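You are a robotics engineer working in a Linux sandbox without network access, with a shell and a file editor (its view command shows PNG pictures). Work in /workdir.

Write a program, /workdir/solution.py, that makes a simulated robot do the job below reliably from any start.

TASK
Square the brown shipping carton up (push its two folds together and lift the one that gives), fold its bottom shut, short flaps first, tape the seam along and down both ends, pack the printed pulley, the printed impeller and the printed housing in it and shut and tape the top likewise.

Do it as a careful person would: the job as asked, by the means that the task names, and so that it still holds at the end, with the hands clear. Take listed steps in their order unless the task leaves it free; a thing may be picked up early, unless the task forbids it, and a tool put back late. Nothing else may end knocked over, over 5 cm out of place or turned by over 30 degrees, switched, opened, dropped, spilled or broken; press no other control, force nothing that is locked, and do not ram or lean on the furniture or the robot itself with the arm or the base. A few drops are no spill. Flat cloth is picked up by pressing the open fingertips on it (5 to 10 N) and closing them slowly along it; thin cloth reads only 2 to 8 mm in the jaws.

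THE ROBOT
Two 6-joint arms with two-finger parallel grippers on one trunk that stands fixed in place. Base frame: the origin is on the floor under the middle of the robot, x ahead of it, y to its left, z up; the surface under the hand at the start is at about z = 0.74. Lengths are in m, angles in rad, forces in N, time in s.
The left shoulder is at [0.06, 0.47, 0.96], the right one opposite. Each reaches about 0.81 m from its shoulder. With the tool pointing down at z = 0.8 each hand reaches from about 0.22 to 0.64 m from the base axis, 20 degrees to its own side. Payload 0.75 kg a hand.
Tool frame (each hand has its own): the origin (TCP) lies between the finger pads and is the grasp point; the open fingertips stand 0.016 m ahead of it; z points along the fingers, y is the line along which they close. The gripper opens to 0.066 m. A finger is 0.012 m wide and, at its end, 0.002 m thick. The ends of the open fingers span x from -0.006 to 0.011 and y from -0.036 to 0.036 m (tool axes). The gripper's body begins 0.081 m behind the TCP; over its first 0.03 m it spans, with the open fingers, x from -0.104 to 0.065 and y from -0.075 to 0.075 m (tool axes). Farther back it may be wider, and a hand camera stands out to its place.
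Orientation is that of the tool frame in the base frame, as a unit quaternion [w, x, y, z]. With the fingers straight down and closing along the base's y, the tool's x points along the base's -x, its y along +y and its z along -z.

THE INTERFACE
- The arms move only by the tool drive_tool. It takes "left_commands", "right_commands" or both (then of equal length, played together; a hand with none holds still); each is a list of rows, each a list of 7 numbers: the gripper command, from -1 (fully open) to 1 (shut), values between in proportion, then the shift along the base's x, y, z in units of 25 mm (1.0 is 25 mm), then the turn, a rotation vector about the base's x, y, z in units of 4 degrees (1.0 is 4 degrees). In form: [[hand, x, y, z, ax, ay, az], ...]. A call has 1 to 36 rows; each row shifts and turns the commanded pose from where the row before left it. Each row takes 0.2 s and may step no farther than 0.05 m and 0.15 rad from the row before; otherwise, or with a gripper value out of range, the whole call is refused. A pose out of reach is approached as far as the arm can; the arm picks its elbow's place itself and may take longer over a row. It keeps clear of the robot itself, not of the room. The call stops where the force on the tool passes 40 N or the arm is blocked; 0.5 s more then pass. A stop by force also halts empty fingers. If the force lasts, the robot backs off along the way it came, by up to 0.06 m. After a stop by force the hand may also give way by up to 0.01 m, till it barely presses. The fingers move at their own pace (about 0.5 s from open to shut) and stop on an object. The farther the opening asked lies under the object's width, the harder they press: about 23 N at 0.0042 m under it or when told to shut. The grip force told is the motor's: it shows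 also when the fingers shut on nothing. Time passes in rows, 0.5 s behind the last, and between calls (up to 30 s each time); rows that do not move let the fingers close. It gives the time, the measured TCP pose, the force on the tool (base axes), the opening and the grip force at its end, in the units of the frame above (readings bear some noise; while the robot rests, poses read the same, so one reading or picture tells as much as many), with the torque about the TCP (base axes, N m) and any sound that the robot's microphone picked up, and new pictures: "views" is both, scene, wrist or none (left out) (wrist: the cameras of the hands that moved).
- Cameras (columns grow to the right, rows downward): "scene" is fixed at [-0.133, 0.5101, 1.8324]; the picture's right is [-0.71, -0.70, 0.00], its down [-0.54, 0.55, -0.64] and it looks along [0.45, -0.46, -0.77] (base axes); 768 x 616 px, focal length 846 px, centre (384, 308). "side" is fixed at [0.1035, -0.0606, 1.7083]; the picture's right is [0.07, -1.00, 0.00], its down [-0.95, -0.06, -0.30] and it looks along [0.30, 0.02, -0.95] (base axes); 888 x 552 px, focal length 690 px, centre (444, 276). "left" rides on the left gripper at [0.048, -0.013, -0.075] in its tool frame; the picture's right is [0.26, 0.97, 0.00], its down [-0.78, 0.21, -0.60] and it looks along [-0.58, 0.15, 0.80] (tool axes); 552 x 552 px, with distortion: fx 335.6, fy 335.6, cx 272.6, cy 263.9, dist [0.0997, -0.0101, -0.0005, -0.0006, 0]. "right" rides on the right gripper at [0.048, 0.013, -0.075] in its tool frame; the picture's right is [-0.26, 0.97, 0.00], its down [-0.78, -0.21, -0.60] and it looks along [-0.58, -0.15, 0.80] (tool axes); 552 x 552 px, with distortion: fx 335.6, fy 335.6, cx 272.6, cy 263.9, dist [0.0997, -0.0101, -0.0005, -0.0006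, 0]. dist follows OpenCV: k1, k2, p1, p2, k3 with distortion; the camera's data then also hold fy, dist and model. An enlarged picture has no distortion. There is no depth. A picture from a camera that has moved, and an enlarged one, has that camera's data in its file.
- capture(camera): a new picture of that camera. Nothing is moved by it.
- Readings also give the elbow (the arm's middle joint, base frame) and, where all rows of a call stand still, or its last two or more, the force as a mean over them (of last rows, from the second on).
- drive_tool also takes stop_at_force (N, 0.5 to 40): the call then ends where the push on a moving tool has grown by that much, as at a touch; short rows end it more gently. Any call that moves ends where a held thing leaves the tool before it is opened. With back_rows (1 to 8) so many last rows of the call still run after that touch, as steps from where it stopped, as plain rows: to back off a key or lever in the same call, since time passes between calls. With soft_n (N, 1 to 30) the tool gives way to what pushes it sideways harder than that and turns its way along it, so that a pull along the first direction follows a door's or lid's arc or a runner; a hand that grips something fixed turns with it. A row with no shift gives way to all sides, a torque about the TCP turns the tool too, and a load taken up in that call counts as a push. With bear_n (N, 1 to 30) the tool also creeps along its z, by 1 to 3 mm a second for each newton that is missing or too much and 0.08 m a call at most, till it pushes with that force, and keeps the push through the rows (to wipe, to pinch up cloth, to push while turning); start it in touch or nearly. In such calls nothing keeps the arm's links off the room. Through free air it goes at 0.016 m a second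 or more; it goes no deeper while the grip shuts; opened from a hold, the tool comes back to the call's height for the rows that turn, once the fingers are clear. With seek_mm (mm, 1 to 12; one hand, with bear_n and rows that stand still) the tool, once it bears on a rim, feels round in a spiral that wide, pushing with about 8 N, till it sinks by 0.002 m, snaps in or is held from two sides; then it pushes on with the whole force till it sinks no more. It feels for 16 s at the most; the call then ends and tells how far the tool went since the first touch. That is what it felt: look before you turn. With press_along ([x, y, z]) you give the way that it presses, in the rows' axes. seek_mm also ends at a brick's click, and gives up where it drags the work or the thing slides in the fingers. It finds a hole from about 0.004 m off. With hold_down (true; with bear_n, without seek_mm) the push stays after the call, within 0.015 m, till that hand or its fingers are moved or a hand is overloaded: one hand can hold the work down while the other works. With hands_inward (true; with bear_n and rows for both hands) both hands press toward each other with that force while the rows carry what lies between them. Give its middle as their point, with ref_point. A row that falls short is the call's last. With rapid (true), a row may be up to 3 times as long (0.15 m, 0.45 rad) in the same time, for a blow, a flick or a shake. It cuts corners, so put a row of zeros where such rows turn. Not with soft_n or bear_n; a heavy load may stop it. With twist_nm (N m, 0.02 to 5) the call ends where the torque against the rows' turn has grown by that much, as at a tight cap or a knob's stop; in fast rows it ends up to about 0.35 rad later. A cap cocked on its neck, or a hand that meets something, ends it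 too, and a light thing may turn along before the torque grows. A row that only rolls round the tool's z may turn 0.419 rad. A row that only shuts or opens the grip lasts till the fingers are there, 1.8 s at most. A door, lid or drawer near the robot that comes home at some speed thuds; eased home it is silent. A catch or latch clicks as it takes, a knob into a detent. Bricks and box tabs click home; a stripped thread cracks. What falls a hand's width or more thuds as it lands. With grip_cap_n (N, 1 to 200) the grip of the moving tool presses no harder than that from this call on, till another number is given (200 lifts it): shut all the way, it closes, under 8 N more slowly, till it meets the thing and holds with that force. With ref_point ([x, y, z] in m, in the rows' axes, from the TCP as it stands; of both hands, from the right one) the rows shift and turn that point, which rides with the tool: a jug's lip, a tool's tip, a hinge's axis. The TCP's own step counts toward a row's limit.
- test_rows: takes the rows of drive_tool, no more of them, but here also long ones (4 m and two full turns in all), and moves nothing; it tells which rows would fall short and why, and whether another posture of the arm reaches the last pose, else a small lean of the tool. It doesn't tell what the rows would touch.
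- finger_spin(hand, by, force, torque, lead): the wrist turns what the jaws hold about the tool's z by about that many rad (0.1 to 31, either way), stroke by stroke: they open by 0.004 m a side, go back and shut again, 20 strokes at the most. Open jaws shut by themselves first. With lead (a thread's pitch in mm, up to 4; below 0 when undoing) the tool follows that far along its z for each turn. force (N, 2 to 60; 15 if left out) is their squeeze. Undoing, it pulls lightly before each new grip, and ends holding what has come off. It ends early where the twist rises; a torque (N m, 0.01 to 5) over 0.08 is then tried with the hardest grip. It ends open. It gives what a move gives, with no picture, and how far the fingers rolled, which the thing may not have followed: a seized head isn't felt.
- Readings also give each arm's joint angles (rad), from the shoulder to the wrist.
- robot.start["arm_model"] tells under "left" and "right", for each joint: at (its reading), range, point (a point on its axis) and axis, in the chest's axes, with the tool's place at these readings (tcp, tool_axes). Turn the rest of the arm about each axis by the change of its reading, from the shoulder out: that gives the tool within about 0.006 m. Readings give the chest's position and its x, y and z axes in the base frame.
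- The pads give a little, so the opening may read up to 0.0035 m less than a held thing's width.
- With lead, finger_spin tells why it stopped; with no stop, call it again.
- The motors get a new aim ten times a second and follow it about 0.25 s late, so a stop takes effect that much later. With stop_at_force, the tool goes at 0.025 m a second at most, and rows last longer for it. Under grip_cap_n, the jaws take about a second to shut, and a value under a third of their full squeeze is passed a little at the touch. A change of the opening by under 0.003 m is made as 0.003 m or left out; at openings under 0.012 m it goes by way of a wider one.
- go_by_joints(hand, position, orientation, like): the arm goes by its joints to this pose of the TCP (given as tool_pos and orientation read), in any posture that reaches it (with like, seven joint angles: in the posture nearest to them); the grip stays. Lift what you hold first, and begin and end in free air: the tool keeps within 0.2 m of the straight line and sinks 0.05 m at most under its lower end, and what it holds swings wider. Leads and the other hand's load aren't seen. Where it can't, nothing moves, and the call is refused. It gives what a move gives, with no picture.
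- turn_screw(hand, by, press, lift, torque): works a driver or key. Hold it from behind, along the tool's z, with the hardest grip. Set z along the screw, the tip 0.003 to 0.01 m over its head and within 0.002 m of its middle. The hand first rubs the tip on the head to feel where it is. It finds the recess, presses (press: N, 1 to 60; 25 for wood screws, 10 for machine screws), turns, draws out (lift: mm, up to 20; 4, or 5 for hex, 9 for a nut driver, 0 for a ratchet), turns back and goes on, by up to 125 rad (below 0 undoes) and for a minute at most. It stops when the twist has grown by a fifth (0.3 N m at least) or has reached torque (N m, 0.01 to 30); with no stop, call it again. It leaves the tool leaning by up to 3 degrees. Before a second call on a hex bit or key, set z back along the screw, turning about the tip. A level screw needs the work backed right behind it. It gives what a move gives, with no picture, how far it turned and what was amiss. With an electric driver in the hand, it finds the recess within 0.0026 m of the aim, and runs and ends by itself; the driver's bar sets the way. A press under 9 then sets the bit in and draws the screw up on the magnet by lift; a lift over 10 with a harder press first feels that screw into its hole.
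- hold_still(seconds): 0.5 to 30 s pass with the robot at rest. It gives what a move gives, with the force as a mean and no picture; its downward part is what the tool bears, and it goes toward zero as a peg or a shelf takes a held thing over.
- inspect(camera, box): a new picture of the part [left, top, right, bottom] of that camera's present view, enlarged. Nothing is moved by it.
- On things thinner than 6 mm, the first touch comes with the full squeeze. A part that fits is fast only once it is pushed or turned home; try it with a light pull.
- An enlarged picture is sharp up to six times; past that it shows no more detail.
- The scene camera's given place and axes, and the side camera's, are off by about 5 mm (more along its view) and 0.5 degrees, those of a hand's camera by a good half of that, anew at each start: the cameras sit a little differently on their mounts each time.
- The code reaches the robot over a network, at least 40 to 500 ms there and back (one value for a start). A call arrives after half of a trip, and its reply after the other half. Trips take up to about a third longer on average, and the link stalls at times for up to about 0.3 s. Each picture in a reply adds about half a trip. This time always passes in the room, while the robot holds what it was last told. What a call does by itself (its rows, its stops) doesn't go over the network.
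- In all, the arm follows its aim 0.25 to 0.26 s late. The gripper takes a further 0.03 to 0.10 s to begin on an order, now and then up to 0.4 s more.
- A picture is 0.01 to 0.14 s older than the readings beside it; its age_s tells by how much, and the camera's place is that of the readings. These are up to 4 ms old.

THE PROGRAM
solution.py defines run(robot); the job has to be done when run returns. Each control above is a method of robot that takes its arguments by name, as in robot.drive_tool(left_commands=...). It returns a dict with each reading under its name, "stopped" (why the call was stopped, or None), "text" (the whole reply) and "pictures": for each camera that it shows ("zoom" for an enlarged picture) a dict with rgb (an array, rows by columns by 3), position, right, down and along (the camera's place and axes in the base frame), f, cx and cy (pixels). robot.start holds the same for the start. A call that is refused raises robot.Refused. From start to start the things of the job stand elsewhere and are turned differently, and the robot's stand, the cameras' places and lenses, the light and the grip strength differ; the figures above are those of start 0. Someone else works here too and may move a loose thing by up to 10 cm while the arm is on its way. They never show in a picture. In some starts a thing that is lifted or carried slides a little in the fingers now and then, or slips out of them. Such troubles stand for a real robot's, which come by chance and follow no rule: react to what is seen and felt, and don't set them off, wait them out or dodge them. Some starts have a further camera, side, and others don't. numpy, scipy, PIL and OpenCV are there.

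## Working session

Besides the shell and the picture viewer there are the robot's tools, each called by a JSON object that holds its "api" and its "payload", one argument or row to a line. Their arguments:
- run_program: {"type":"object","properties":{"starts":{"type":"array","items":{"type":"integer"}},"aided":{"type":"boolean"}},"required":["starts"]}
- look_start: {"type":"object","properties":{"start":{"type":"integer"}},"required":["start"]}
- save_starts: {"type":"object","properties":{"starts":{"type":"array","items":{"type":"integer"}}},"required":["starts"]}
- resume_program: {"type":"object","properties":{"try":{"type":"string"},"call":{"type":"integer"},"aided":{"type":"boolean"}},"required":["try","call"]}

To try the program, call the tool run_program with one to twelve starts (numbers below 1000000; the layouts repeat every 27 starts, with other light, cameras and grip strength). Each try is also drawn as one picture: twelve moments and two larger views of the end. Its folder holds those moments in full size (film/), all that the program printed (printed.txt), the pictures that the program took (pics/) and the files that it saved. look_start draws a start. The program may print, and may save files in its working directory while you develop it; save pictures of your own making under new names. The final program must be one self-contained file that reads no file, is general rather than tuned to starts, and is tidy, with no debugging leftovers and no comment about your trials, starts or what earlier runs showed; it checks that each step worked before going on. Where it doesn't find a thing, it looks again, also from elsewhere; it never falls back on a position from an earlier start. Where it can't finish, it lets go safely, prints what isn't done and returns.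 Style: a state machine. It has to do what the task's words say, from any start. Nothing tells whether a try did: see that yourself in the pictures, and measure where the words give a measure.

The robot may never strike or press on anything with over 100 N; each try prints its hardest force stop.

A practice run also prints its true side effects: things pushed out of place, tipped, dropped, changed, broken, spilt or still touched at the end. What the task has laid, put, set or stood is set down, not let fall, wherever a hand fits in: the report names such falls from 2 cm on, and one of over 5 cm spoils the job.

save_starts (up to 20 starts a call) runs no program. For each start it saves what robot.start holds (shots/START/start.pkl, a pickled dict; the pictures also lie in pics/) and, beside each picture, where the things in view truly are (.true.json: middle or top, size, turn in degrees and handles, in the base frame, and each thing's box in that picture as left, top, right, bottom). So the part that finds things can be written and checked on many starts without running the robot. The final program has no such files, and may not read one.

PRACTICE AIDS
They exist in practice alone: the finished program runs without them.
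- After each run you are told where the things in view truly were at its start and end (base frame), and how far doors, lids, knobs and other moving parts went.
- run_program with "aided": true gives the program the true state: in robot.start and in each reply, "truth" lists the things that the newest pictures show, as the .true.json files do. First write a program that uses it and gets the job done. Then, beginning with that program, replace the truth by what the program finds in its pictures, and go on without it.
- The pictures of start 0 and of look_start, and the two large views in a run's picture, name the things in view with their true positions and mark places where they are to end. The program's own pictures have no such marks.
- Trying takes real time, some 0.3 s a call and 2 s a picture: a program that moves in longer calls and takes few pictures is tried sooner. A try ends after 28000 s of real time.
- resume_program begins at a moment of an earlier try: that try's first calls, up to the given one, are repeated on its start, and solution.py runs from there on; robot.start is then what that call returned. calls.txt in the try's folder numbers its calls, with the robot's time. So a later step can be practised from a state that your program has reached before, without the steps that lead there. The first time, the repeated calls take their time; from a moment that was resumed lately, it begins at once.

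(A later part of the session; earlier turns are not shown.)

```bash
cd /workdir; sed -n 1,400p src/70_job.py
```

```text
# --------------------------------------------------------------------- job

NO_PUSH = {hand: np.zeros(3) for hand in HANDS}
GAPS = {"pulley": (0.02, 0.058), "impeller": (0.02, 0.058), "housing": (0.028, 0.048), "gun": (0.016, 0.028)}
SLOTS = {"pulley": (-0.027, -0.036), "housing": (0.027, -0.032), "impeller": (-0.008, 0.036)}  # along and across
FLOOR = TABLE + 2 * CARD
ROLLER, TEETH, ROLLER_RADIUS = vec(0.142, -0.051, 0.028), vec(0.1295, -0.0255, 0.028), 0.012
AT_WALL = LONG / 2 + CARD + ROLLER_RADIUS  # from the carton's middle to the roller on an end wall
FAR_LEAN, NEAR_LEAN = 17, 56
GUN_ALOFT = Pose(vec(0.4, -0.42, 1.04), axes(-EZ, x=-EY))
MOST_VISITS = 9


def flap_axes(out, angle):
    """Along a flap from its crease, and the normal of its outer face."""
    c, s = math.cos(rad(angle)), math.sin(rad(angle))
    return EZ * c - out * s, out * c + EZ * s


def stations(first, last, step):
    return np.linspace(first, last, max(math.ceil(abs(last - first) / step), 1) + 1)


class Job:
    """The state machine. A state is a method that gives the name of the next state, or None to choose anew."""

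    def __init__(self, robot):
        self.robot, self.arms = robot, Arms(robot)
        self.fixed = [name for name in robot.start["pictures"] if name not in HANDS]
        self.errors, self.lookout = {}, {hand: [forward(hand, PARK)] for hand in HANDS}
        self.carton = self.expected = self.ground = self.gun = self.home = self.hold = self.seam = None
        self.middle, self.shelf, self.drift, self.laid = 0.39, 0.36, 0.0, False
        self.parts, self.held, self.taped, self.packed, self.visits = {}, {}, set(), set(), Counter()

    def run(self, state="calibrate"):
        while state != "done":
            self.visits[state, len(self.taped)] += 1
            if state != "choose" and self.visits[state, len(self.taped)] > MOST_VISITS or self.visits["trouble"] > 25:
                return self.give_up(state)
            try:
                state = getattr(self, state)() or "choose"
            except (Trouble, self.robot.Refused) as trouble:
                print("%s: %s" % (state, trouble))
                self.visits["trouble"] += 1
                self.back_off()
                state = "choose" if self.ground else state

    @property
    def end(self):
        """The end of the carton that is to be shut next."""
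        return TOP if BOTTOM in self.taped else BOTTOM

    def choose(self):
        """Looks at the carton and picks the step that its state calls for."""
        if "gun" in self.held.values() or self.gun.apart(self.home)[0] > 0.025:
            return "return_gun"
        self.see_carton()
        carton = self.carton
        if self.laid and min(carton.upper(LONG_WALLS)) > 75 and carton.rest == self.end:
            self.taped.add(self.end)
        self.laid = False
        if TOP in self.taped:
            return "finish"
        if self.in_the_way():
            return "clear"
        if carton.rest in LONG_WALLS and carton.square < 60:
            return "lay" if carton.square < 10 and self.lies_amiss() else "square_up"
        if carton.rest != self.end:
            return "roll"
        if self.stands_amiss():
            return "turn"
        if self.to_pack():
            return "spread" if max(carton.upper(LONG_WALLS)) > -35 else "pack"
        return "fold_short" if min(carton.upper(SHORT_WALLS)) < 78 else "fold_long"

    def finish(self):
        self.arms.swing({hand: PARK for hand in HANDS})
        print("The carton is packed and taped shut.")
        return "done"

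    def give_up(self, state):
        try:
            if self.held.get("right") == "gun":
                self.return_gun()
            for hand in list(self.held):
                self.put_aside(hand)
            self.arms.swing({hand: PARK for hand in HANDS})
        except (Trouble, self.robot.Refused) as trouble:
            print("Letting go: %s" % trouble)
        steps = {"taping the bottom": BOTTOM in self.taped, **{"packing the " + name: name in self.packed for name in PARTS},
                 "taping the top": TOP in self.taped}
        print("Stuck at %s. Not done: %s." % (state, ", ".join(step for step, done in steps.items() if not done)))

    def back_off(self):
        """After trouble: lets go of the carton, notes what is still in the hands and lifts them clear."""
        arms = self.arms
        for hand in sorted(HANDS, key=lambda hand: hand not in self.held):
            if not self.holds(hand):
                self.held.pop(hand, None)
                arms.load[hand], arms.contact[hand] = (0.0, np.zeros(3)), EZ * TIP
            back = arms.pose(hand) - arms.pose(hand).R[:, 2] * 0.03
            high = back + EZ * np.clip(1.0 - back.p[2], 0, 0.15)
            moves = [lambda: arms.press({hand: np.zeros(3)}),
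                     lambda: hand in self.held or arms.set_grip({hand: opening(arms.gap(hand) + 0.015)}, grip_cap_n=200),
                     lambda: arms.move({hand: back}, step=0.015), lambda: arms.move({hand: high}, step=0.025),
                     lambda: arms.anchor(hand, arms.aim[hand])]
            for move in moves:
                try:
                    move()
                except (Trouble, self.robot.Refused):
                    continue

    # ---- looking

    def pictures(self, hands=HANDS):
        views = [View(name, self.robot.capture(camera=name)["pictures"][name], self.arms) for name in (*hands, *self.fixed)]
        return [view.correct(self.arms.zero, self.errors) for view in views]

    def withdraw(self, hands=HANDS, choice=0):
        """The hands go up to where they look at the middle of the table."""
        self.arms.grip.update({hand: OPEN for hand in hands if hand not in self.held})
        self.arms.swing({hand: self.lookout[hand][choice % len(self.lookout[hand])] for hand in hands})

    def peer(self, hand, target, choice=0):
        """Pictures of a place on the table with the hand's camera over it."""
        poses = [peering(hand, vec(*target[:2], TABLE), azimuth, dip, 0.4) for dip in (69, 55) for azimuth in range(0, 360, 45)]
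        poses = [pose for pose in poses if ease(hand, [pose]) > 0.1 and pose.p[1] * SIDE[hand] > 0.05]
        if poses:
            poses.sort(key=lambda pose: np.abs(inverse(hand, pose)[3:] - PARK[3:]).sum())
            self.arms.grip[hand] = OPEN
            self.arms.swing({hand: poses[choice % len(poses)]})
        return self.pictures([hand])

    def sweep(self, hands=HANDS, choice=0):
        """Pictures of the table from above, half by half."""
        views = []
        for hand in hands:
            for y in (0.1, 0.3, 0.5):
                views += self.peer(hand, vec(0.42, y * SIDE[hand]), choice)
            self.withdraw([hand])
        return views

    def calibrate(self):
        arms, views = self.arms, []
        shift = np.radians([3, -2, 2, 8, -5, 15]) * (self.visits["calibrate", 0] - 1)
        for k in range(len(SURVEY)):
            arms.swing({"left": SURVEY[k - 3] + shift, "right": SURVEY[k] + shift}, rest=1, views="wrist")
            views += [View(hand, arms.reading["pictures"][hand], arms) for hand in HANDS]
        arms.swing({hand: PARK for hand in HANDS})
        for hand in HANDS:
            arms.anchor(hand, PARK)
        views += self.pictures(())
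        calibration = Calibration(views)
        if not calibration.run():
            raise Trouble("the cameras' pictures of the table do not agree")
        self.errors = calibration.errors
        cameras = [view.pose.p for view in views[-len(self.fixed):]]
        for hand in HANDS:
            arms.set_zero(hand, calibration.zero[hand])
            self.lookout[hand] = lookouts(hand, vec(self.middle, 0, 0.82), cameras)
        return "survey"

    def survey(self):
        """Finds all things and the free room, and settles where the work is done."""
        views = self.pictures(()) + self.sweep(choice=self.visits["survey", 0] - 1) + self.pictures()
        self.gun = self.home = find_gun(views)
        self.carton = find_flat_carton(views)
        self.parts = {name: find_part(views, name, self.gun) for name in PARTS}
        for name, found in {"tape gun": self.gun, "carton": self.carton, **self.parts}.items():
            if found is None:
                raise Trouble("the %s is not seen" % name)
        self.ground = Ground(views, self.solids())
        self.middle = float(np.clip(self.ground.depth - 0.19, 0.375, 0.395))
        self.shelf = max(0.34, self.flat_place()[1] + 0.375)

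    def see_carton(self):
        for choice in range(3):
            self.withdraw(choice=3 * choice)
            views = self.pictures()
            carton = find_carton(views, [guess for guess in (self.expected, self.carton) if guess], choice > 0)
            if carton:
                self.carton, self.expected = carton, None
                for name in set(PARTS) - self.packed - set(self.held.values()):
                    was = self.parts[name][0]
                    if cover(views, PARTS[name], was) < -150:
                        self.parts[name] = find_part(views, name, self.gun, around(was.p, 0.16)) or self.parts[name]
                return
        raise Trouble("the carton is not seen")

    def confirm_carton(self):
        """With the hands about to touch it, makes sure that the carton is still where it was seen."""
        carton = follow_carton(self.pictures(), self.carton)
        if carton.apart(self.carton) > 0.012:
            self.carton = carton
            raise Trouble("the carton has been moved")

    def solids(self, but=None):
        solids = [] if but == "carton" else list(self.carton.panels())
        solids += solids_of(GUN, self.gun) + [self.gun @ GUN_FRAME]
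        for name in set(PARTS) - self.packed - {but}:
            solids += solids_of(PARTS[name], self.parts[name][0])
        return solids

    def heights(self, but=None):
        return stamp(self.ground.heights, self.solids(but))

    # ---- the parts

    def holds(self, hand):
        low, high = GAPS.get(self.held.get(hand), (1, 0))
        return low < self.arms.gap(hand) < high

    def check_hold(self, hand):
        if not self.holds(hand):
            raise Trouble("the %s is not in the %s hand" % (self.held[hand], hand))

    def in_the_way(self):
        if self.to_pack():
            names = [name for name in self.to_pack() if not self.packing_grips(name)]
        else:
            names = [name for name in set(PARTS) - self.packed if self.parts[name][0].p[1] < self.shelf - 0.02]
        return list(self.held.values()) or sorted(names, key=lambda name: -self.parts[name][0].p[1])

    def to_pack(self):
        return [name for name in PARTS if name not in self.packed] if self.end == self.carton.rest == TOP else []

    def packing_grips(self, name):
        return grips("left", *self.parts[name], [70])

    def seek_part(self, name):
        """Looks for a part that is not where it was: in the carton, then all over the table."""
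        if self.to_pack() and self.is_inside(name):
            return self.packed.add(name)
        self.withdraw()
        for choice in range(2):
            found = find_part(self.sweep(choice=choice), name, self.gun)
            if found:
                self.parts[name] = found
                return None
        raise Trouble("the %s is not seen" % name)

    def pick(self, hand, name, choices):
        """Takes a part by the best of the grips that choices() gives. Gives the part's pose in the hand, or None."""
        arms = self.arms
        arms.grip[hand] = OPEN
        for _ in range(4):
            grip = roomiest(hand, choices(), self.heights(name))
            if grip is None:
                return None
            arms.swing({hand: grip + EZ * 0.09})
            arms.move({hand: grip + EZ * 0.05})
            was = self.parts[name][0]
            found = find_part(self.pictures([hand]), name, self.gun, around(was.p, 0.12))
            if found is None:
                arms.move({hand: grip + EZ * 0.12})
                return self.seek_part(name)
            self.parts[name] = found
            if norm(found[0].p - was.p) < 0.015 and (near := sorted(choices(), key=lambda pose: pose.apart(grip)[1])):
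                if near[0].apart(grip)[1] < 0.3:
                    return self.close_on(hand, name, near[0])
            arms.move({hand: grip + EZ * 0.09})
        raise Trouble("the %s keeps moving" % name)

    def close_on(self, hand, name, grip):
        arms = self.arms
        arms.move({hand: grip + EZ * 0.035})
        arms.settle([hand])
        arms.move({hand: grip}, step=0.012)
        if arms.miss(hand)[2] > 0.006:
            raise Trouble("the fingers came down on something")
        self.held[hand] = name
        arms.set_grip({hand: SHUT})
        self.check_hold(hand)
        self.hold = Pose(grip.p - EZ * GRIP_HEIGHT, placed(0, 0, bearing(np.cross(grip.R[:, 1], EZ))).R).inverse() @ grip
        arms.move({hand: grip + EZ * 0.08}, step=0.025)
        self.check_hold(hand)
        return self.hold

    def release(self, hand, width=0.066):
        self.check_hold(hand)
        self.arms.set_grip({hand: opening(width)})
        return self.held.pop(hand)

    def put_aside(self, hand):
        """Sets the held part down: the left hand out of the carton's way, the right hand in the left's reach."""
        arms, name = self.arms, self.held[hand]
        heights = self.heights(name)
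        wish = vec(0.35, self.shelf) if hand == "left" else vec(0.4, 0.1)
        room = cv2.distanceTransform((heights <= TABLE).astype(np.uint8), cv2.DIST_L2, 5) * WORKTOP.cell
        x, y = np.moveaxis(WORKTOP.xy, -1, 0)
        cost = np.linalg.norm(WORKTOP.xy - wish, axis=-1) + 10 * np.maximum(0.062 - room, 0)
        cost[(x < self.ground.edge + 0.045) | (y < (self.shelf if hand == "left" else -0.02))] = math.inf
        for k in np.argsort(cost, axis=None)[:600:3]:
            parts = [placed(x.flat[k], y.flat[k], rad(angle)) for angle in range(0, 360, 15)]
            if name == "housing":
                parts = [part for part in parts if abs(part.R[1, 0]) > 0.9]
            parts = [part for part in parts if grips("left", part, False, [70]) and
                     ease(hand, [part @ self.hold + EZ * 0.08, part @ self.hold]) > 0.05]
            if parts:
                break
        else:
            raise Trouble("there is no room for the %s" % name)
        put = roomiest(hand, [part @ self.hold for part in parts], heights)
        arms.swing({hand: put + EZ * 0.08})
        arms.move({hand: put + EZ * 0.02})
        arms.move({hand: put + EZ * 0.001}, step=0.008)
        self.release(hand)
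        self.parts[name] = put @ self.hold.inverse(), name != "housing"
        arms.move({hand: put + EZ * 0.09}, step=0.03)
        self.parts[name] = find_part(self.pictures([hand]), name, self.gun, around(put.p, 0.08)) or self.parts[name]

    def clear(self):
        """Takes the parts out of the way of the carton and the hands."""
        for hand in list(self.held):
            self.put_aside(hand)
        for name in self.in_the_way():
            def choices(hand):
                return grips(hand, *self.parts[name], (90, 80, 70, 60, 50))

            hand = "left" if choices("left") else "right"
            if hand == "right":
                self.withdraw(["left"])
            if self.pick(hand, name, lambda: choices(hand)) is None:
                break
            self.put_aside(hand)
            if hand == "right":
                break

    def is_inside(self, name):
        """Looks down into the carton for a part."""
        self.arms.grip["left"] = OPEN
        for azimuth in (-90, -45):
            self.arms.swing({"left": peering("left", level(self.carton.pose.p) + EZ * FLOOR, azimuth, 74, 0.36)})
            if find_part(self.pictures(["left"]), name, self.gun, around(self.carton.pose.p, 0.07), FLOOR):
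                return True
        return False

    def pack(self):
        """Lowers one part into the carton, the hand leaning so that its body passes between the flaps."""
        arms, name = self.arms, self.to_pack()[0]
        self.withdraw(["right"])
        if self.pick("left", name, lambda: self.packing_grips(name)) is None:
            return
        along, across = SLOTS[name]
        _, left = self.carton.hinge(self.carton.facing(LONG_WALLS)["left"])
        middle = Pose(level(self.carton.pose.p) + left * across + EZ * (FLOOR + GRIP_HEIGHT + 0.003),
                      leaning(left * np.sign(across), 70))
        slot = middle + np.cross(left, EZ) * along
        arms.shift({"left": EZ * 0.13})
        arms.swing({"left": middle + EZ * 0.21})
        self.confirm_carton()
        arms.move({"left": middle + EZ * 0.11}, step=0.03)
        arms.settle(["left"])
        arms.follow({"left": [middle + EZ * 0.055, slot + EZ * 0.04, slot]}, step=0.012)
        if arms.miss("left")[2] > 0.01:
            raise Trouble("the %s does not go down into the carton" % name)
        self.release("left", arms.gap("left") + 0.01)
        arms.follow({"left": [slot + EZ * 0.04, middle + EZ * 0.055, middle + EZ * 0.21]}, step=0.025)
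        if not self.is_inside(name):
            raise Trouble("the %s is not seen in the carton" % name)
        self.packed.add(name)

    # ---- erecting the carton

    def flat_place(self):
        """Where the flat carton's middle has to lie for the right hand to find room beside the tape gun."""
        gun = max(solid[:, 1].max() for solid in solids_of(GUN, self.gun))
        return vec(self.middle, max(-0.1, gun + 0.14 + (LONG + WIDE) / 2), 0)

    def lies_amiss(self):
        return norm(level(self.carton.pose.p) - self.flat_place()) > 0.025 or abs(wrap(self.carton.yaw - math.pi / 2)) > 0.14

    def lay(self):
        """Slides the flat carton under the fingertips until its folds face the hands."""
        arms, carton = self.arms, self.carton
        centre = level(carton.pose.p) + EZ * (TABLE + 0.01)
        angle, shift = np.clip(wrap(math.pi / 2 - carton.yaw), -0.8, 0.8), self.flat_place() - level(centre)

        def easiest(hand, offset, angle, shift):
            point = centre + heading(carton.yaw) * offset
            tools = [tip_at(point, leaning(heading(rad(azimuth)), dip))
                     for azimuth in -SIDE[hand] * np.arange(0, 121, 15) for dip in (80, 67, 54)]
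            paths = [[tool.about(centre, EZ * angle * t) + shift * t for t in np.linspace(0, 1, 9)] for tool in tools]
            return max(paths, key=lambda path: min(ease(hand, [path[0] + EZ * 0.06] + path), 0.2) - 0.02 * SIDE[hand] * path[0].R[1, 2])

        paths = {hand: easiest(hand, 0.11 * SIDE[hand], angle, shift) for hand in HANDS}
        if min(ease(hand, paths[hand]) for hand in HANDS) < 0.1:
            angle, shift[0] = 0, min(shift[0], self.ground.depth - 0.02 - carton.panels()[..., 0].max(), key=abs)
            paths = {"right": easiest("right", 0, angle, shift)}
        arms.swing({hand: path[0] + EZ * 0.06 for hand, path in paths.items()})
        self.confirm_carton()
        arms.move({hand: path[0] + EZ * 0.015 for hand, path in paths.items()})
        arms.move({hand: path[0] for hand, path in paths.items()}, step=0.006)
        arms.press({hand: -EZ * (6 + 4 / len(paths)) for hand in paths})
        self.expected = carton.but(place=centre + shift, yaw=carton.yaw + angle)
        arms.follow(paths, step=0.015, twist=0.06)
        arms.press({hand: np.zeros(3) for hand in paths})
        arms.shift({hand: EZ * 0.07 for hand in paths}, step=0.025)

    def square_up(self):
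```

```bash
cd /workdir; sed -n 401,804p src/70_job.py
```

```text
        """Pushes the two folds together, lifts the right one, and folds the walls past square so that they stay."""
        arms, carton = self.arms, self.carton
        way = heading(carton.yaw)
        foot = level(carton.panels()[3 * WALLS.index(carton.rest)].mean(0)) - way * LONG / 2 + EZ * TABLE
        squeeze = 16 + 2 * min(self.visits["square_up", 0] - 1, 3)

        def folds(angle, gap=0.0):
            lean, lift = rad(min(angle, 82)), rad(max(angle - 82, 0))
            return (foot + way * (LONG * math.cos(lift) + CARD + gap) + EZ * (0.0013 + LONG * math.sin(lift)),
                    foot - way * ((WIDE + 0.003) * math.cos(lean) + gap) + EZ * (0.0018 + (WIDE + 0.003) * math.sin(lean)))

        def tools(angle, gap=0.0, rise=0.0):
            left, right = folds(angle, gap)
            thin = axes(slanted(-way, np.interp(angle, [82, 100], [47, 20])), x=-EX)
            return {"left": tip_at(left + EZ * rise, thin),
                    "right": tip_at(right + EZ * rise, leaning(way, np.interp(angle, [15, 85, 135], [53, 40, 25])), (-0.006, 0, 0))}

        def fold(first, last, force, step=4):
            across = unit(np.subtract(*folds(last))) * force
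            arms.follow({hand: [tools(angle)[hand] for angle in stations(first, last, step)[1:]] for hand in HANDS},
                        push={"left": -across if last > 82 else -way * force - EZ * 4, "right": across})

        start = 2 if carton.square < 10 else carton.square
        arms.swing(tools(start, 0.012, 0.08))
        self.confirm_carton()
        arms.set_grip({"left": SHUT})
        arms.move(tools(start, 0.012, 0.012), step=0.025)
        arms.settle(HANDS)
        arms.move(tools(start, 0.012), step=0.004)
        arms.move(tools(start), step=0.004, push={hand: -EZ * 3 for hand in HANDS})
        if start == 2:
            arms.press({"left": -way * squeeze - EZ * 4, "right": way * squeeze - EZ * 6})
            fold(2, 14, squeeze, 2)
        fold(max(start, 14), max(start, 35), 9)
        if abs((arms.miss("right") - arms.miss("left")) @ way) > 0.016:
            raise Trouble("the right fold did not come up")
        self.expected = carton.but(place=foot + way * LONG / 2, square=85)
        for first, last, force in ((max(start, 35), 80, 6), (80, 96, 7), (96, 112, 7), (112, 135, 8), (135, 110, 4), (110, 84, 1)):
            fold(first, last, force)
        arms.press(NO_PUSH)
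        arms.move(tools(82, 0.03, 0.03), step=0.015)
        arms.shift({hand: EZ * 0.1 + way * 0.03 * SIDE[hand] for hand in HANDS})

    def roll(self):
        """Takes the carton between both hands and rolls it until the end to be shut is up."""
        arms, carton = self.arms, self.carton
        up = carton.pose.R[:, 2] * self.end
        normals = {wall: carton.pose.R @ carton.wall(wall)[2] for wall in WALLS}
        wall = max(WALLS, key=lambda wall: normals[wall][1])
        left, half = unit(level(normals[wall])), (WIDE if wall in LONG_WALLS else LONG) / 2 + CARD
        if left[1] < 0.75:
            raise Trouble("no wall of the carton faces the hands")
        over = up[2] < -0.5
        angle = -math.pi if over else math.copysign(math.pi / 2, -up[0])
        start = placed(*carton.pose.p[:2], bearing(left) - math.pi / 2, carton.pose.p[2] + (-0.015 if over else 0.005))
        high = placed(self.middle, 0, 0, TABLE + 0.185)
        rolled = [Pose(high.p, turn(EY * t)) for t in stations(0, angle, 0.5)]
        motion = rolled[-1] @ start.inverse() + EY * (0.07 if self.end == TOP else 0)
        self.expected = carton.moved(motion)
        end = motion @ start + (self.expected.pose.p - motion @ carton.pose.p) - EZ * 0.002

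        def tools(frame, gap=0.0, dip=10):
            dip *= abs(frame.R[2, 2])
            return {hand: tip_at(frame @ (EY * SIDE[hand] * (half + gap)),
                                 axes(slanted(-SIDE[hand] * frame.R[:, 1], dip), x=frame.R[:, 2] * (1 if over else -1)))
                    for hand in HANDS}

        arms.swing(tools(start + EZ * 0.13, 0.05))
        arms.move(tools(start, 0.025))
        self.confirm_carton()
        arms.move(tools(start), step=0.008)
        arms.press({hand: -left * 9 * SIDE[hand] for hand in HANDS})
        arms.move(tools(start + EZ * 0.05, dip=4), step=0.02)
        arms.move(tools(high, dip=0), step=0.02, push={hand: -EY * 9 * SIDE[hand] for hand in HANDS})
        arms.follow({hand: [tools(frame, dip=0)[hand] for frame in rolled] for hand in HANDS}, twist=0.1)
        arms.move(tools(end + EZ * 0.025), step=0.02)
        arms.move(tools(end), step=0.008)
        arms.press(NO_PUSH)
        arms.move(tools(end, 0.03), step=0.015)
        arms.move(tools(end + EZ * 0.14, 0.06, 20))

    def stance(self):
        """The walls that have to face the hands for the next step, and the carton's place for it."""
        if self.to_pack():
            return LONG_WALLS, vec(self.middle, 0.07, 0)
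        if min(self.carton.upper(SHORT_WALLS)) < 78:
            return SHORT_WALLS, vec(self.middle, 0, 0)
        return LONG_WALLS, vec(self.middle + (0.01 if self.end == TOP else -0.005), -0.03, 0)

    def misfit(self):
        """The turn and the shift that would bring the carton into that stance."""
        walls, place = self.stance()
        angle = wrap((math.pi / 2 if walls == SHORT_WALLS else 0) - self.carton.yaw, math.pi)
        return angle, place - level(self.carton.pose.p)

    def stands_amiss(self):
        angle, shift = self.misfit()
        return abs(angle) > 0.14 or abs(shift[0]) > 0.018 or abs(shift[1]) > 0.035

    def turn(self):
        """Takes the carton by an open flap and slides it round."""
        arms, carton = self.arms, self.carton
        least, shift = self.misfit()
        heights, options = self.heights("carton"), []
        walls = [wall for wall in WALLS if abs(carton.flaps[wall, carton.rest]) < 70]
        angles = [least, least - math.copysign(math.pi, least)] if abs(least) > 1.2 else [least]
        for wall, angle, hand, tilt, flip in itertools.product(walls, angles, HANDS, (0, -0.5, 0.5), (1, -1)):
            root, out = carton.hinge(wall)
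            flap = carton.flaps[wall, carton.rest]
            along, normal = flap_axes(out, flap)
            grip = Pose(root + along * 0.06, axes(turn(normal * tilt) @ -along, y=normal * flip))
            upright = np.cross(out, EZ) * rad(max(-15 - flap, 0))  # a spread flap is raised on the way
            path = [grip.about(root, upright * min(4 * t, 1)).about(carton.pose.p, EZ * angle * t) + shift * t
                    for t in np.linspace(0, 1, 13)]
            path = [path[0] - path[0].R[:, 2] * 0.06, *path, path[-1] - path[-1].R[:, 2] * 0.06]
            if (margin := ease(hand, path)) > 0.02:
                room = min(clearance(heights, pose @ HAND_BODY) for pose in path[1::4])
                options.append((min(margin, 0.3) + 10 * min(room, 0.04) - abs(flap) / 300 - 0.1 * abs(tilt), hand, angle, path))
        if not options:
            raise Trouble("no flap is within reach")
        _, hand, angle, path = max(options, key=lambda option: option[0])
        arms.swing({hand: path[0] + EZ * 0.04})
        self.confirm_carton()
        arms.grip[hand] = opening(0.04)
        arms.move({hand: path[0]})
        arms.move({hand: path[1]}, step=0.02)
        arms.set_grip({hand: SHUT})
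        self.expected = carton.but(place=carton.pose.p + shift, yaw=carton.yaw + angle)
        arms.follow({hand: path[1:-1]}, step=0.02, twist=0.09)
        arms.set_grip({hand: OPEN})
        arms.move({hand: path[-1]}, step=0.025)

    # ---- the flaps

    def bend(self, walls, touch, angles, step=5):
        """Both hands lead their flaps through the angles; touch(hand, root, out, angle) gives a pose and a push."""
        hinges = {hand: self.carton.hinge(wall) for hand, wall in self.carton.facing(walls).items()}
        count = max(len(stations(*angles[hand], step)) for hand in HANDS)
        steps = {hand: [touch(hand, *hinges[hand], angle) for angle in np.linspace(*angles[hand], count)] for hand in HANDS}
        self.arms.follow({hand: [pose for pose, _ in steps[hand]] for hand in HANDS},
                         pushes={hand: [push for _, push in steps[hand]] for hand in HANDS})

    def reach_flaps(self, walls, touch, gap, rise, grips):
        """Brings the fingers against the flaps from a gap away, and gives the flaps' angles."""
        arms, facing = self.arms, self.carton.facing(walls)
        angles = {hand: self.carton.flaps[facing[hand], self.carton.rest] for hand in HANDS}

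        def tools(gap):
            return {hand: touch(hand, *self.carton.hinge(facing[hand]), angles[hand], gap)[0] for hand in HANDS}

        arms.swing({hand: pose + EZ * rise for hand, pose in tools(gap).items()})
        self.confirm_carton()
        arms.grip.update(grips)
        arms.move(tools(0.013))
        arms.settle(HANDS)
        arms.move(tools(0), step=0.006)
        return angles

    def check_lag(self, what):
        if max(norm(self.arms.miss(hand)) for hand in HANDS) > 0.022:
            raise Trouble("the %s flaps do not follow" % what)

    def fold_short(self):
        """Folds both short flaps far into the carton with one finger each, so that they spring back to level."""
        def touch(hand, root, out, angle, gap=0.0, force=0.33):
            lever, (along, normal) = np.interp(angle, [50, 90, 150], [0.062, 0.05, 0.046]), flap_axes(out, angle)
            R = axes(slanted(-out, np.interp(angle, [0, 60, 120, 155], [55, 69, 69, 80])), x=-np.cross(out, EZ) * SIDE[hand])
            pose = tip_at(root + along * lever + normal * (CARD / 2 + gap), R, (0, -0.034 * np.sign(R[:, 1] @ out), 0))
            return pose, -normal * force / lever * np.interp(angle, [0, 50], [0.5, 1])

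        angles = self.reach_flaps(SHORT_WALLS, touch, 0.05, 0.04, {hand: OPEN for hand in HANDS})
        self.expected = self.carton.but(flaps={(wall, self.carton.rest): 90 for wall in SHORT_WALLS})
        for last in (100, 153):
            self.bend(SHORT_WALLS, touch, {hand: (angles[hand], last) for hand in HANDS})
            self.check_lag("short")
            angles = {hand: last for hand in HANDS}
        self.bend(SHORT_WALLS, lambda *place: touch(*place, force=0), {hand: (148, 75) for hand in HANDS})
        self.arms.shift({hand: EZ * 0.1 + EY * 0.04 * SIDE[hand] for hand in HANDS})

    def spread(self):
        """Bends the long flaps outward, so that a hand fits between them."""
        def touch(hand, root, out, angle, gap=0.0, force=0.33):
            along, normal = flap_axes(out, angle)
            R = axes(slanted(-out, np.interp(-angle, [0, 90], [86, 65])), x=-np.cross(out, EZ) * SIDE[hand])
            pose = tip_at(root + along * 0.058 - normal * (CARD / 2 + gap), R, (0, -0.033 * np.sign(R[:, 1] @ out), 0))
            return pose, normal * force / 0.058 * np.interp(-angle, [0, 50], [0.5, 1])

        angles = self.reach_flaps(LONG_WALLS, touch, 0.013, 0.06, {hand: OPEN for hand in HANDS})
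        self.expected = self.carton.but(flaps={(wall, TOP): -47 for wall in LONG_WALLS})
        self.bend(LONG_WALLS, touch, {hand: (angles[hand], -90) for hand in HANDS})
        self.bend(LONG_WALLS, lambda *place: touch(*place, gap=0.004, force=0), {hand: (-88, -40) for hand in HANDS})
        self.arms.shift({hand: EZ * 0.1 for hand in HANDS})

    def fold_long(self):
        """Folds both long flaps shut, the right one first, and leaves the left hand's fingers astride the seam."""
        def touch(hand, root, out, angle, gap=0.0):
            ahead, (along, normal) = np.cross(out, EZ) * SIDE[hand], flap_axes(out, angle)
            if hand == "right":
                R, back = leaning(-out, np.interp(angle, [-50, -10], [10, 22])), 0.008
                corner = (-0.006 * np.sign(R[:, 0] @ normal), 0, 0)
            else:
                first, last = axes(slanted(-out, 50 + min(angle, 0)), x=-ahead), leaning(ahead, 55)
                R = Pose(root, first).toward(Pose(root, last), np.interp(angle, [10, 80], [0, 1])).R
                back = np.interp(angle, [10, 40], [0.024, 0.03])
                corner = (np.interp(angle, [10, 40], [0, 0.006]), 0.019 * np.sign(R[:, 1] @ (out - EZ)), 0)
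            pose = tip_at(root - ahead * back + along * 0.058 + normal * (CARD / 2 + gap), R, corner)
            return pose, -normal * np.interp(angle, [-50, 0], [1, 7])

        arms, carton = self.arms, self.carton
        angles = self.reach_flaps(LONG_WALLS, touch, 0.05, 0.03, {"left": opening(0.036), "right": SHUT})
        for ends in ((30, 30), (70, 90), (90, 90)):
            ends = {hand: max(end, angles[hand]) for hand, end in zip(HANDS, ends)}
            self.bend(LONG_WALLS, touch, {hand: (angles[hand], ends[hand]) for hand in HANDS})
            self.check_lag("long")
            angles = ends
        arms.press({"left": -EZ * 16, "right": np.zeros(3)})
        arms.shift({"right": vec(0, -0.08, 0.06)})
        self.withdraw(["right"])
        shut = carton.but(square=90, flaps={(wall, carton.rest): 90 for wall in WALLS})
        seen = fit_carton(self.pictures(["right"]), shut, LONG_WALLS)[1]
        self.carton = self.expected = seen
        if min(seen.upper(LONG_WALLS)) < 78:
            raise Trouble("the long flaps are not held shut")
        return "take_gun"

    # ---- the tape

    def gun_arc(self, gun, degrees):
        """The hand lifts the handle while the roller stays on the table, so that the gun swings in the fingers."""
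        grip = gun @ gun_hold(90, -0.048, 0.025)
        return [grip + gun.R @ vec(1 - math.cos(rad(angle)), 0, math.sin(rad(angle))) * 0.2 for angle in degrees]

    @staticmethod
    def within_wrist(gun):
        """The gun's pose, turned about the grip just so far that the wrist can follow."""
        grip = gun @ gun_hold(90).p
        for angle in sorted(range(-16, 17), key=abs):
            turned = gun.about(grip, EZ * rad(angle))
            if ease("right", [turned @ gun_hold(90) + turned.R @ vec(0.06, 0, 0.2) * t for t in (0, 0.5, 1)]) > 0.07:
                return turned
        raise Trouble("the tape gun is out of reach")

    def grip_gun(self):
        """Looks for the gun, and shuts the fingers on its handle with the hand's camera toward the roll."""
        arms = self.arms
        for choice in range(4):
            views = self.peer("right", self.gun.p, choice) if choice < 3 else self.sweep(["right"])
            found = find_gun(views, around(self.gun.p, 0.18) if choice < 2 else WORKTOP)
            if found is None:
                continue
            self.gun, gun = found, self.within_wrist(found)
            grip, = self.gun_arc(gun, [0])
            arms.swing({"right": grip + EZ * 0.13})
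            arms.move({"right": grip + EZ * 0.07})
            found = find_gun(self.pictures(["right"]), around(gun.p, 0.15))
            if found is None or norm(found @ gun_hold(90).p - self.gun @ gun_hold(90).p) < 0.012:
                break
            self.gun = found
            arms.move({"right": grip + EZ * 0.13})
        else:
            raise Trouble("the tape gun is not seen")
        arms.grip["right"] = opening(0.05)
        arms.move({"right": grip + EZ * 0.04})
        arms.settle(["right"])
        arms.move({"right": grip}, step=0.015)
        self.held["right"] = "gun"
        arms.set_grip({"right": SHUT})
        self.check_hold("right")
        return gun

    def lift_gun(self):
        arms, gun = self.arms, self.grip_gun()
        arms.load["right"], self.hold = (3.5, vec(0.05, 0, 0.05)), gun_hold(42)
        path = self.gun_arc(gun, range(10, 51, 10))
        arms.follow({"right": path + [path[-1] + EZ * 0.05]}, step=0.02, rest=3)
        self.check_hold("right")

    def see_hold(self):
        """Measures how the gun sits in the hand."""
        arms = self.arms
        self.check_hold("right")
        self.hold = fit_hold(self.pictures(["right"]), arms.pose("right"), self.hold)
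        arms.load["right"] = 3.5, self.hold.inverse() @ vec(0.02, -0.005, 0.025)
        arms.contact["right"] = self.hold.inverse() @ ROLLER

    def gun_tool(self, along, up, lean, aside=0.0):
        """The hand's pose for the roller so far along the seam and above it, the gun leaning back by so many degrees."""
        R = turn(-EY * rad(lean)) @ np.column_stack([-EZ, EX, -EY])
        return self.seam @ Pose(vec(along, self.drift + aside, up) - R @ ROLLER, R) @ self.hold

    def take_gun(self):
        arms = self.arms
        undisturbed = self.gun is self.home
        self.lift_gun()
        if undisturbed:
            self.home = self.gun
        top = self.carton.pose.p[2] + CREASE["front"] + CARD / 2
        self.seam, self.drift = placed(*self.carton.pose.p[:2], wrap(self.carton.yaw, math.pi), top), 0.0
        arms.swing({"right": GUN_ALOFT})
        arms.swing({"right": self.gun_tool(0.09, 0.03, FAR_LEAN, -0.22)})
        self.see_hold()
        arms.follow({"right": [self.gun_tool(0.145, 0.02, FAR_LEAN, aside) for aside in (-0.12, 0)]})
        return "tape_far_wall"

    def lead_roller(self, points, step=0.012, steer=0.0):
        """Leads the roller through points (along, up, lean, push along, push up). True if tape was heard to run."""
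        arms = self.arms
        arms.follow({"right": [self.gun_tool(*point[:3]) for point in points]}, step=step, twist=0.08,
                    pushes={"right": [self.seam.R @ vec(point[3], 0, point[4]) for point in points]})
        self.check_hold("right")
        self.drift -= steer * (self.seam.inverse() @ arms.pose("right") @ arms.contact["right"])[1]
        return arms.heard("rip")

    def tape_wall(self, side, lean, depths):
        """Rolls over an end wall, harder each time, until tape has been heard to run all the way."""
        heard = 0
        for push in (5.5, 6.5, 8):
            self.lead_roller([(side * (AT_WALL + 0.018), depths[0], lean, 0, 0)])
            self.arms.settle(["right"])
            self.lead_roller([(side * AT_WALL, depths[0], lean, 0, 0), (side * AT_WALL, depths[0], lean, -2.5 * side, 0)], 0.006)
            heard += self.arms.heard("rip")
            heard += sum(self.lead_roller([(side * AT_WALL, depth, lean, -push * side, side)], 0.007) for depth in depths)
            if heard >= 2:
                return
        raise Trouble("the tape does not take on the end wall")

    def tape_far_wall(self):
        self.tape_wall(1, FAR_LEAN, (-0.056, -0.04, -0.022))
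        self.lead_roller([(AT_WALL, -0.01, FAR_LEAN, -3, 1), (AT_WALL + 0.002, 0, FAR_LEAN, 0, 2), (AT_WALL + 0.002, 0.026, FAR_LEAN, 0, 2)])
        return "tape_seam"

    def tape_seam(self):
        """Rolls toward the robot; once the first length holds the flaps, the left hand moves over to the rim."""
        arms, heard = self.arms, 0
        self.lead_roller([(0.104, 0.026, 15, 0, 0)], steer=0.7)
        self.lead_roller([(0.102, ROLLER_RADIUS, 13, 0, 0), (0.102, ROLLER_RADIUS, 13, 0, -8)], 0.007, 0.5)
        heard += arms.heard("rip")
        for along in np.arange(0.08, -0.11, -0.02):
            if 0.03 < along < 0.05:
                self.hold_rim()
            heard += self.lead_roller([(along, ROLLER_RADIUS, 8, -1.5, -8)], steer=0.6)
        if heard < 6:
            raise Trouble("the tape does not take on the seam")
        self.lead_roller([(-0.1, ROLLER_RADIUS, 10, 0, 0), (-0.103, 0.024, 10, 0, 0), (-AT_WALL - 0.018, 0.022, 30, 0, 0)])
        return "tape_near_wall"

    def hold_rim(self):
        arms = self.arms
        rim = self.seam @ tip_at(vec(0, 0.062, 0.001), leaning(-EY, 45), (0.006, 0, 0))
        arms.press({"left": np.zeros(3)})
        arms.shift({"left": vec(-0.01, 0.02, 0.03)})
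        arms.grip["left"] = OPEN
        arms.move({"left": rim + vec(0, 0.01, 0.025)})
        arms.move({"left": rim}, step=0.012)
        arms.press({"left": -EZ * 14})

    def tape_near_wall(self):
        self.tape_wall(-1, NEAR_LEAN, (-0.018, -0.036, -0.056))
        return "cut"

    def cut(self):
        """Tilts the gun until its teeth part the tape."""
        arms = self.arms
        flush = self.gun_tool(-AT_WALL, -0.052, 39)
        teeth = flush @ self.hold.inverse() @ TEETH
        for lean in range(51, 20, -5):
            arms.move({"right": flush.about(teeth, self.seam.R[:, 1] * rad(39 - lean))}, twist=0.05,
                      push={"right": self.seam.R @ vec(4, 0, -2)})
            if arms.heard("snap"):
                break
        else:
            raise Trouble("the tape does not part")
        self.laid = True
        arms.press({"right": np.zeros(3)})
        arms.shift({"right": self.seam.R @ vec(-0.02, 0, 0.01)}, step=0.01)
        arms.shift({"right": EZ * 0.09}, step=0.025)
        arms.press({"left": np.zeros(3)})
        arms.shift({"left": vec(0, 0.04, 0.08)})
        self.withdraw(["left"])
        arms.shift({"right": vec(0.08, -0.15, 0)})
        return "return_gun"

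    def return_gun(self):
        """Lays the gun back where it lay: roller first, then the handle swings down."""
        arms = self.arms
        if "right" not in self.held:
            self.lift_gun()
        self.check_hold("right")
        home = self.within_wrist(self.home)
        path = self.gun_arc(home, (48, 40, 30, 20, 10, 0))
        if arms.goal("right").p[1] > -0.33:
            arms.swing({"right": GUN_ALOFT})
        arms.swing({"right": path[0] + EZ * 0.09})
        arms.move({"right": path[0] + EZ * 0.015}, step=0.02)
        arms.load["right"] = 1.5, np.zeros(3)
        arms.follow({"right": path}, step=0.012)
        arms.load["right"], arms.contact["right"] = (0.0, np.zeros(3)), EZ * TIP
        self.release("right", 0.05)
        arms.shift({"right": EZ * 0.12})
        self.gun = find_gun(self.peer("right", home.p), around(home.p, 0.15)) or home


def run(robot):
    Job(robot).run()
```

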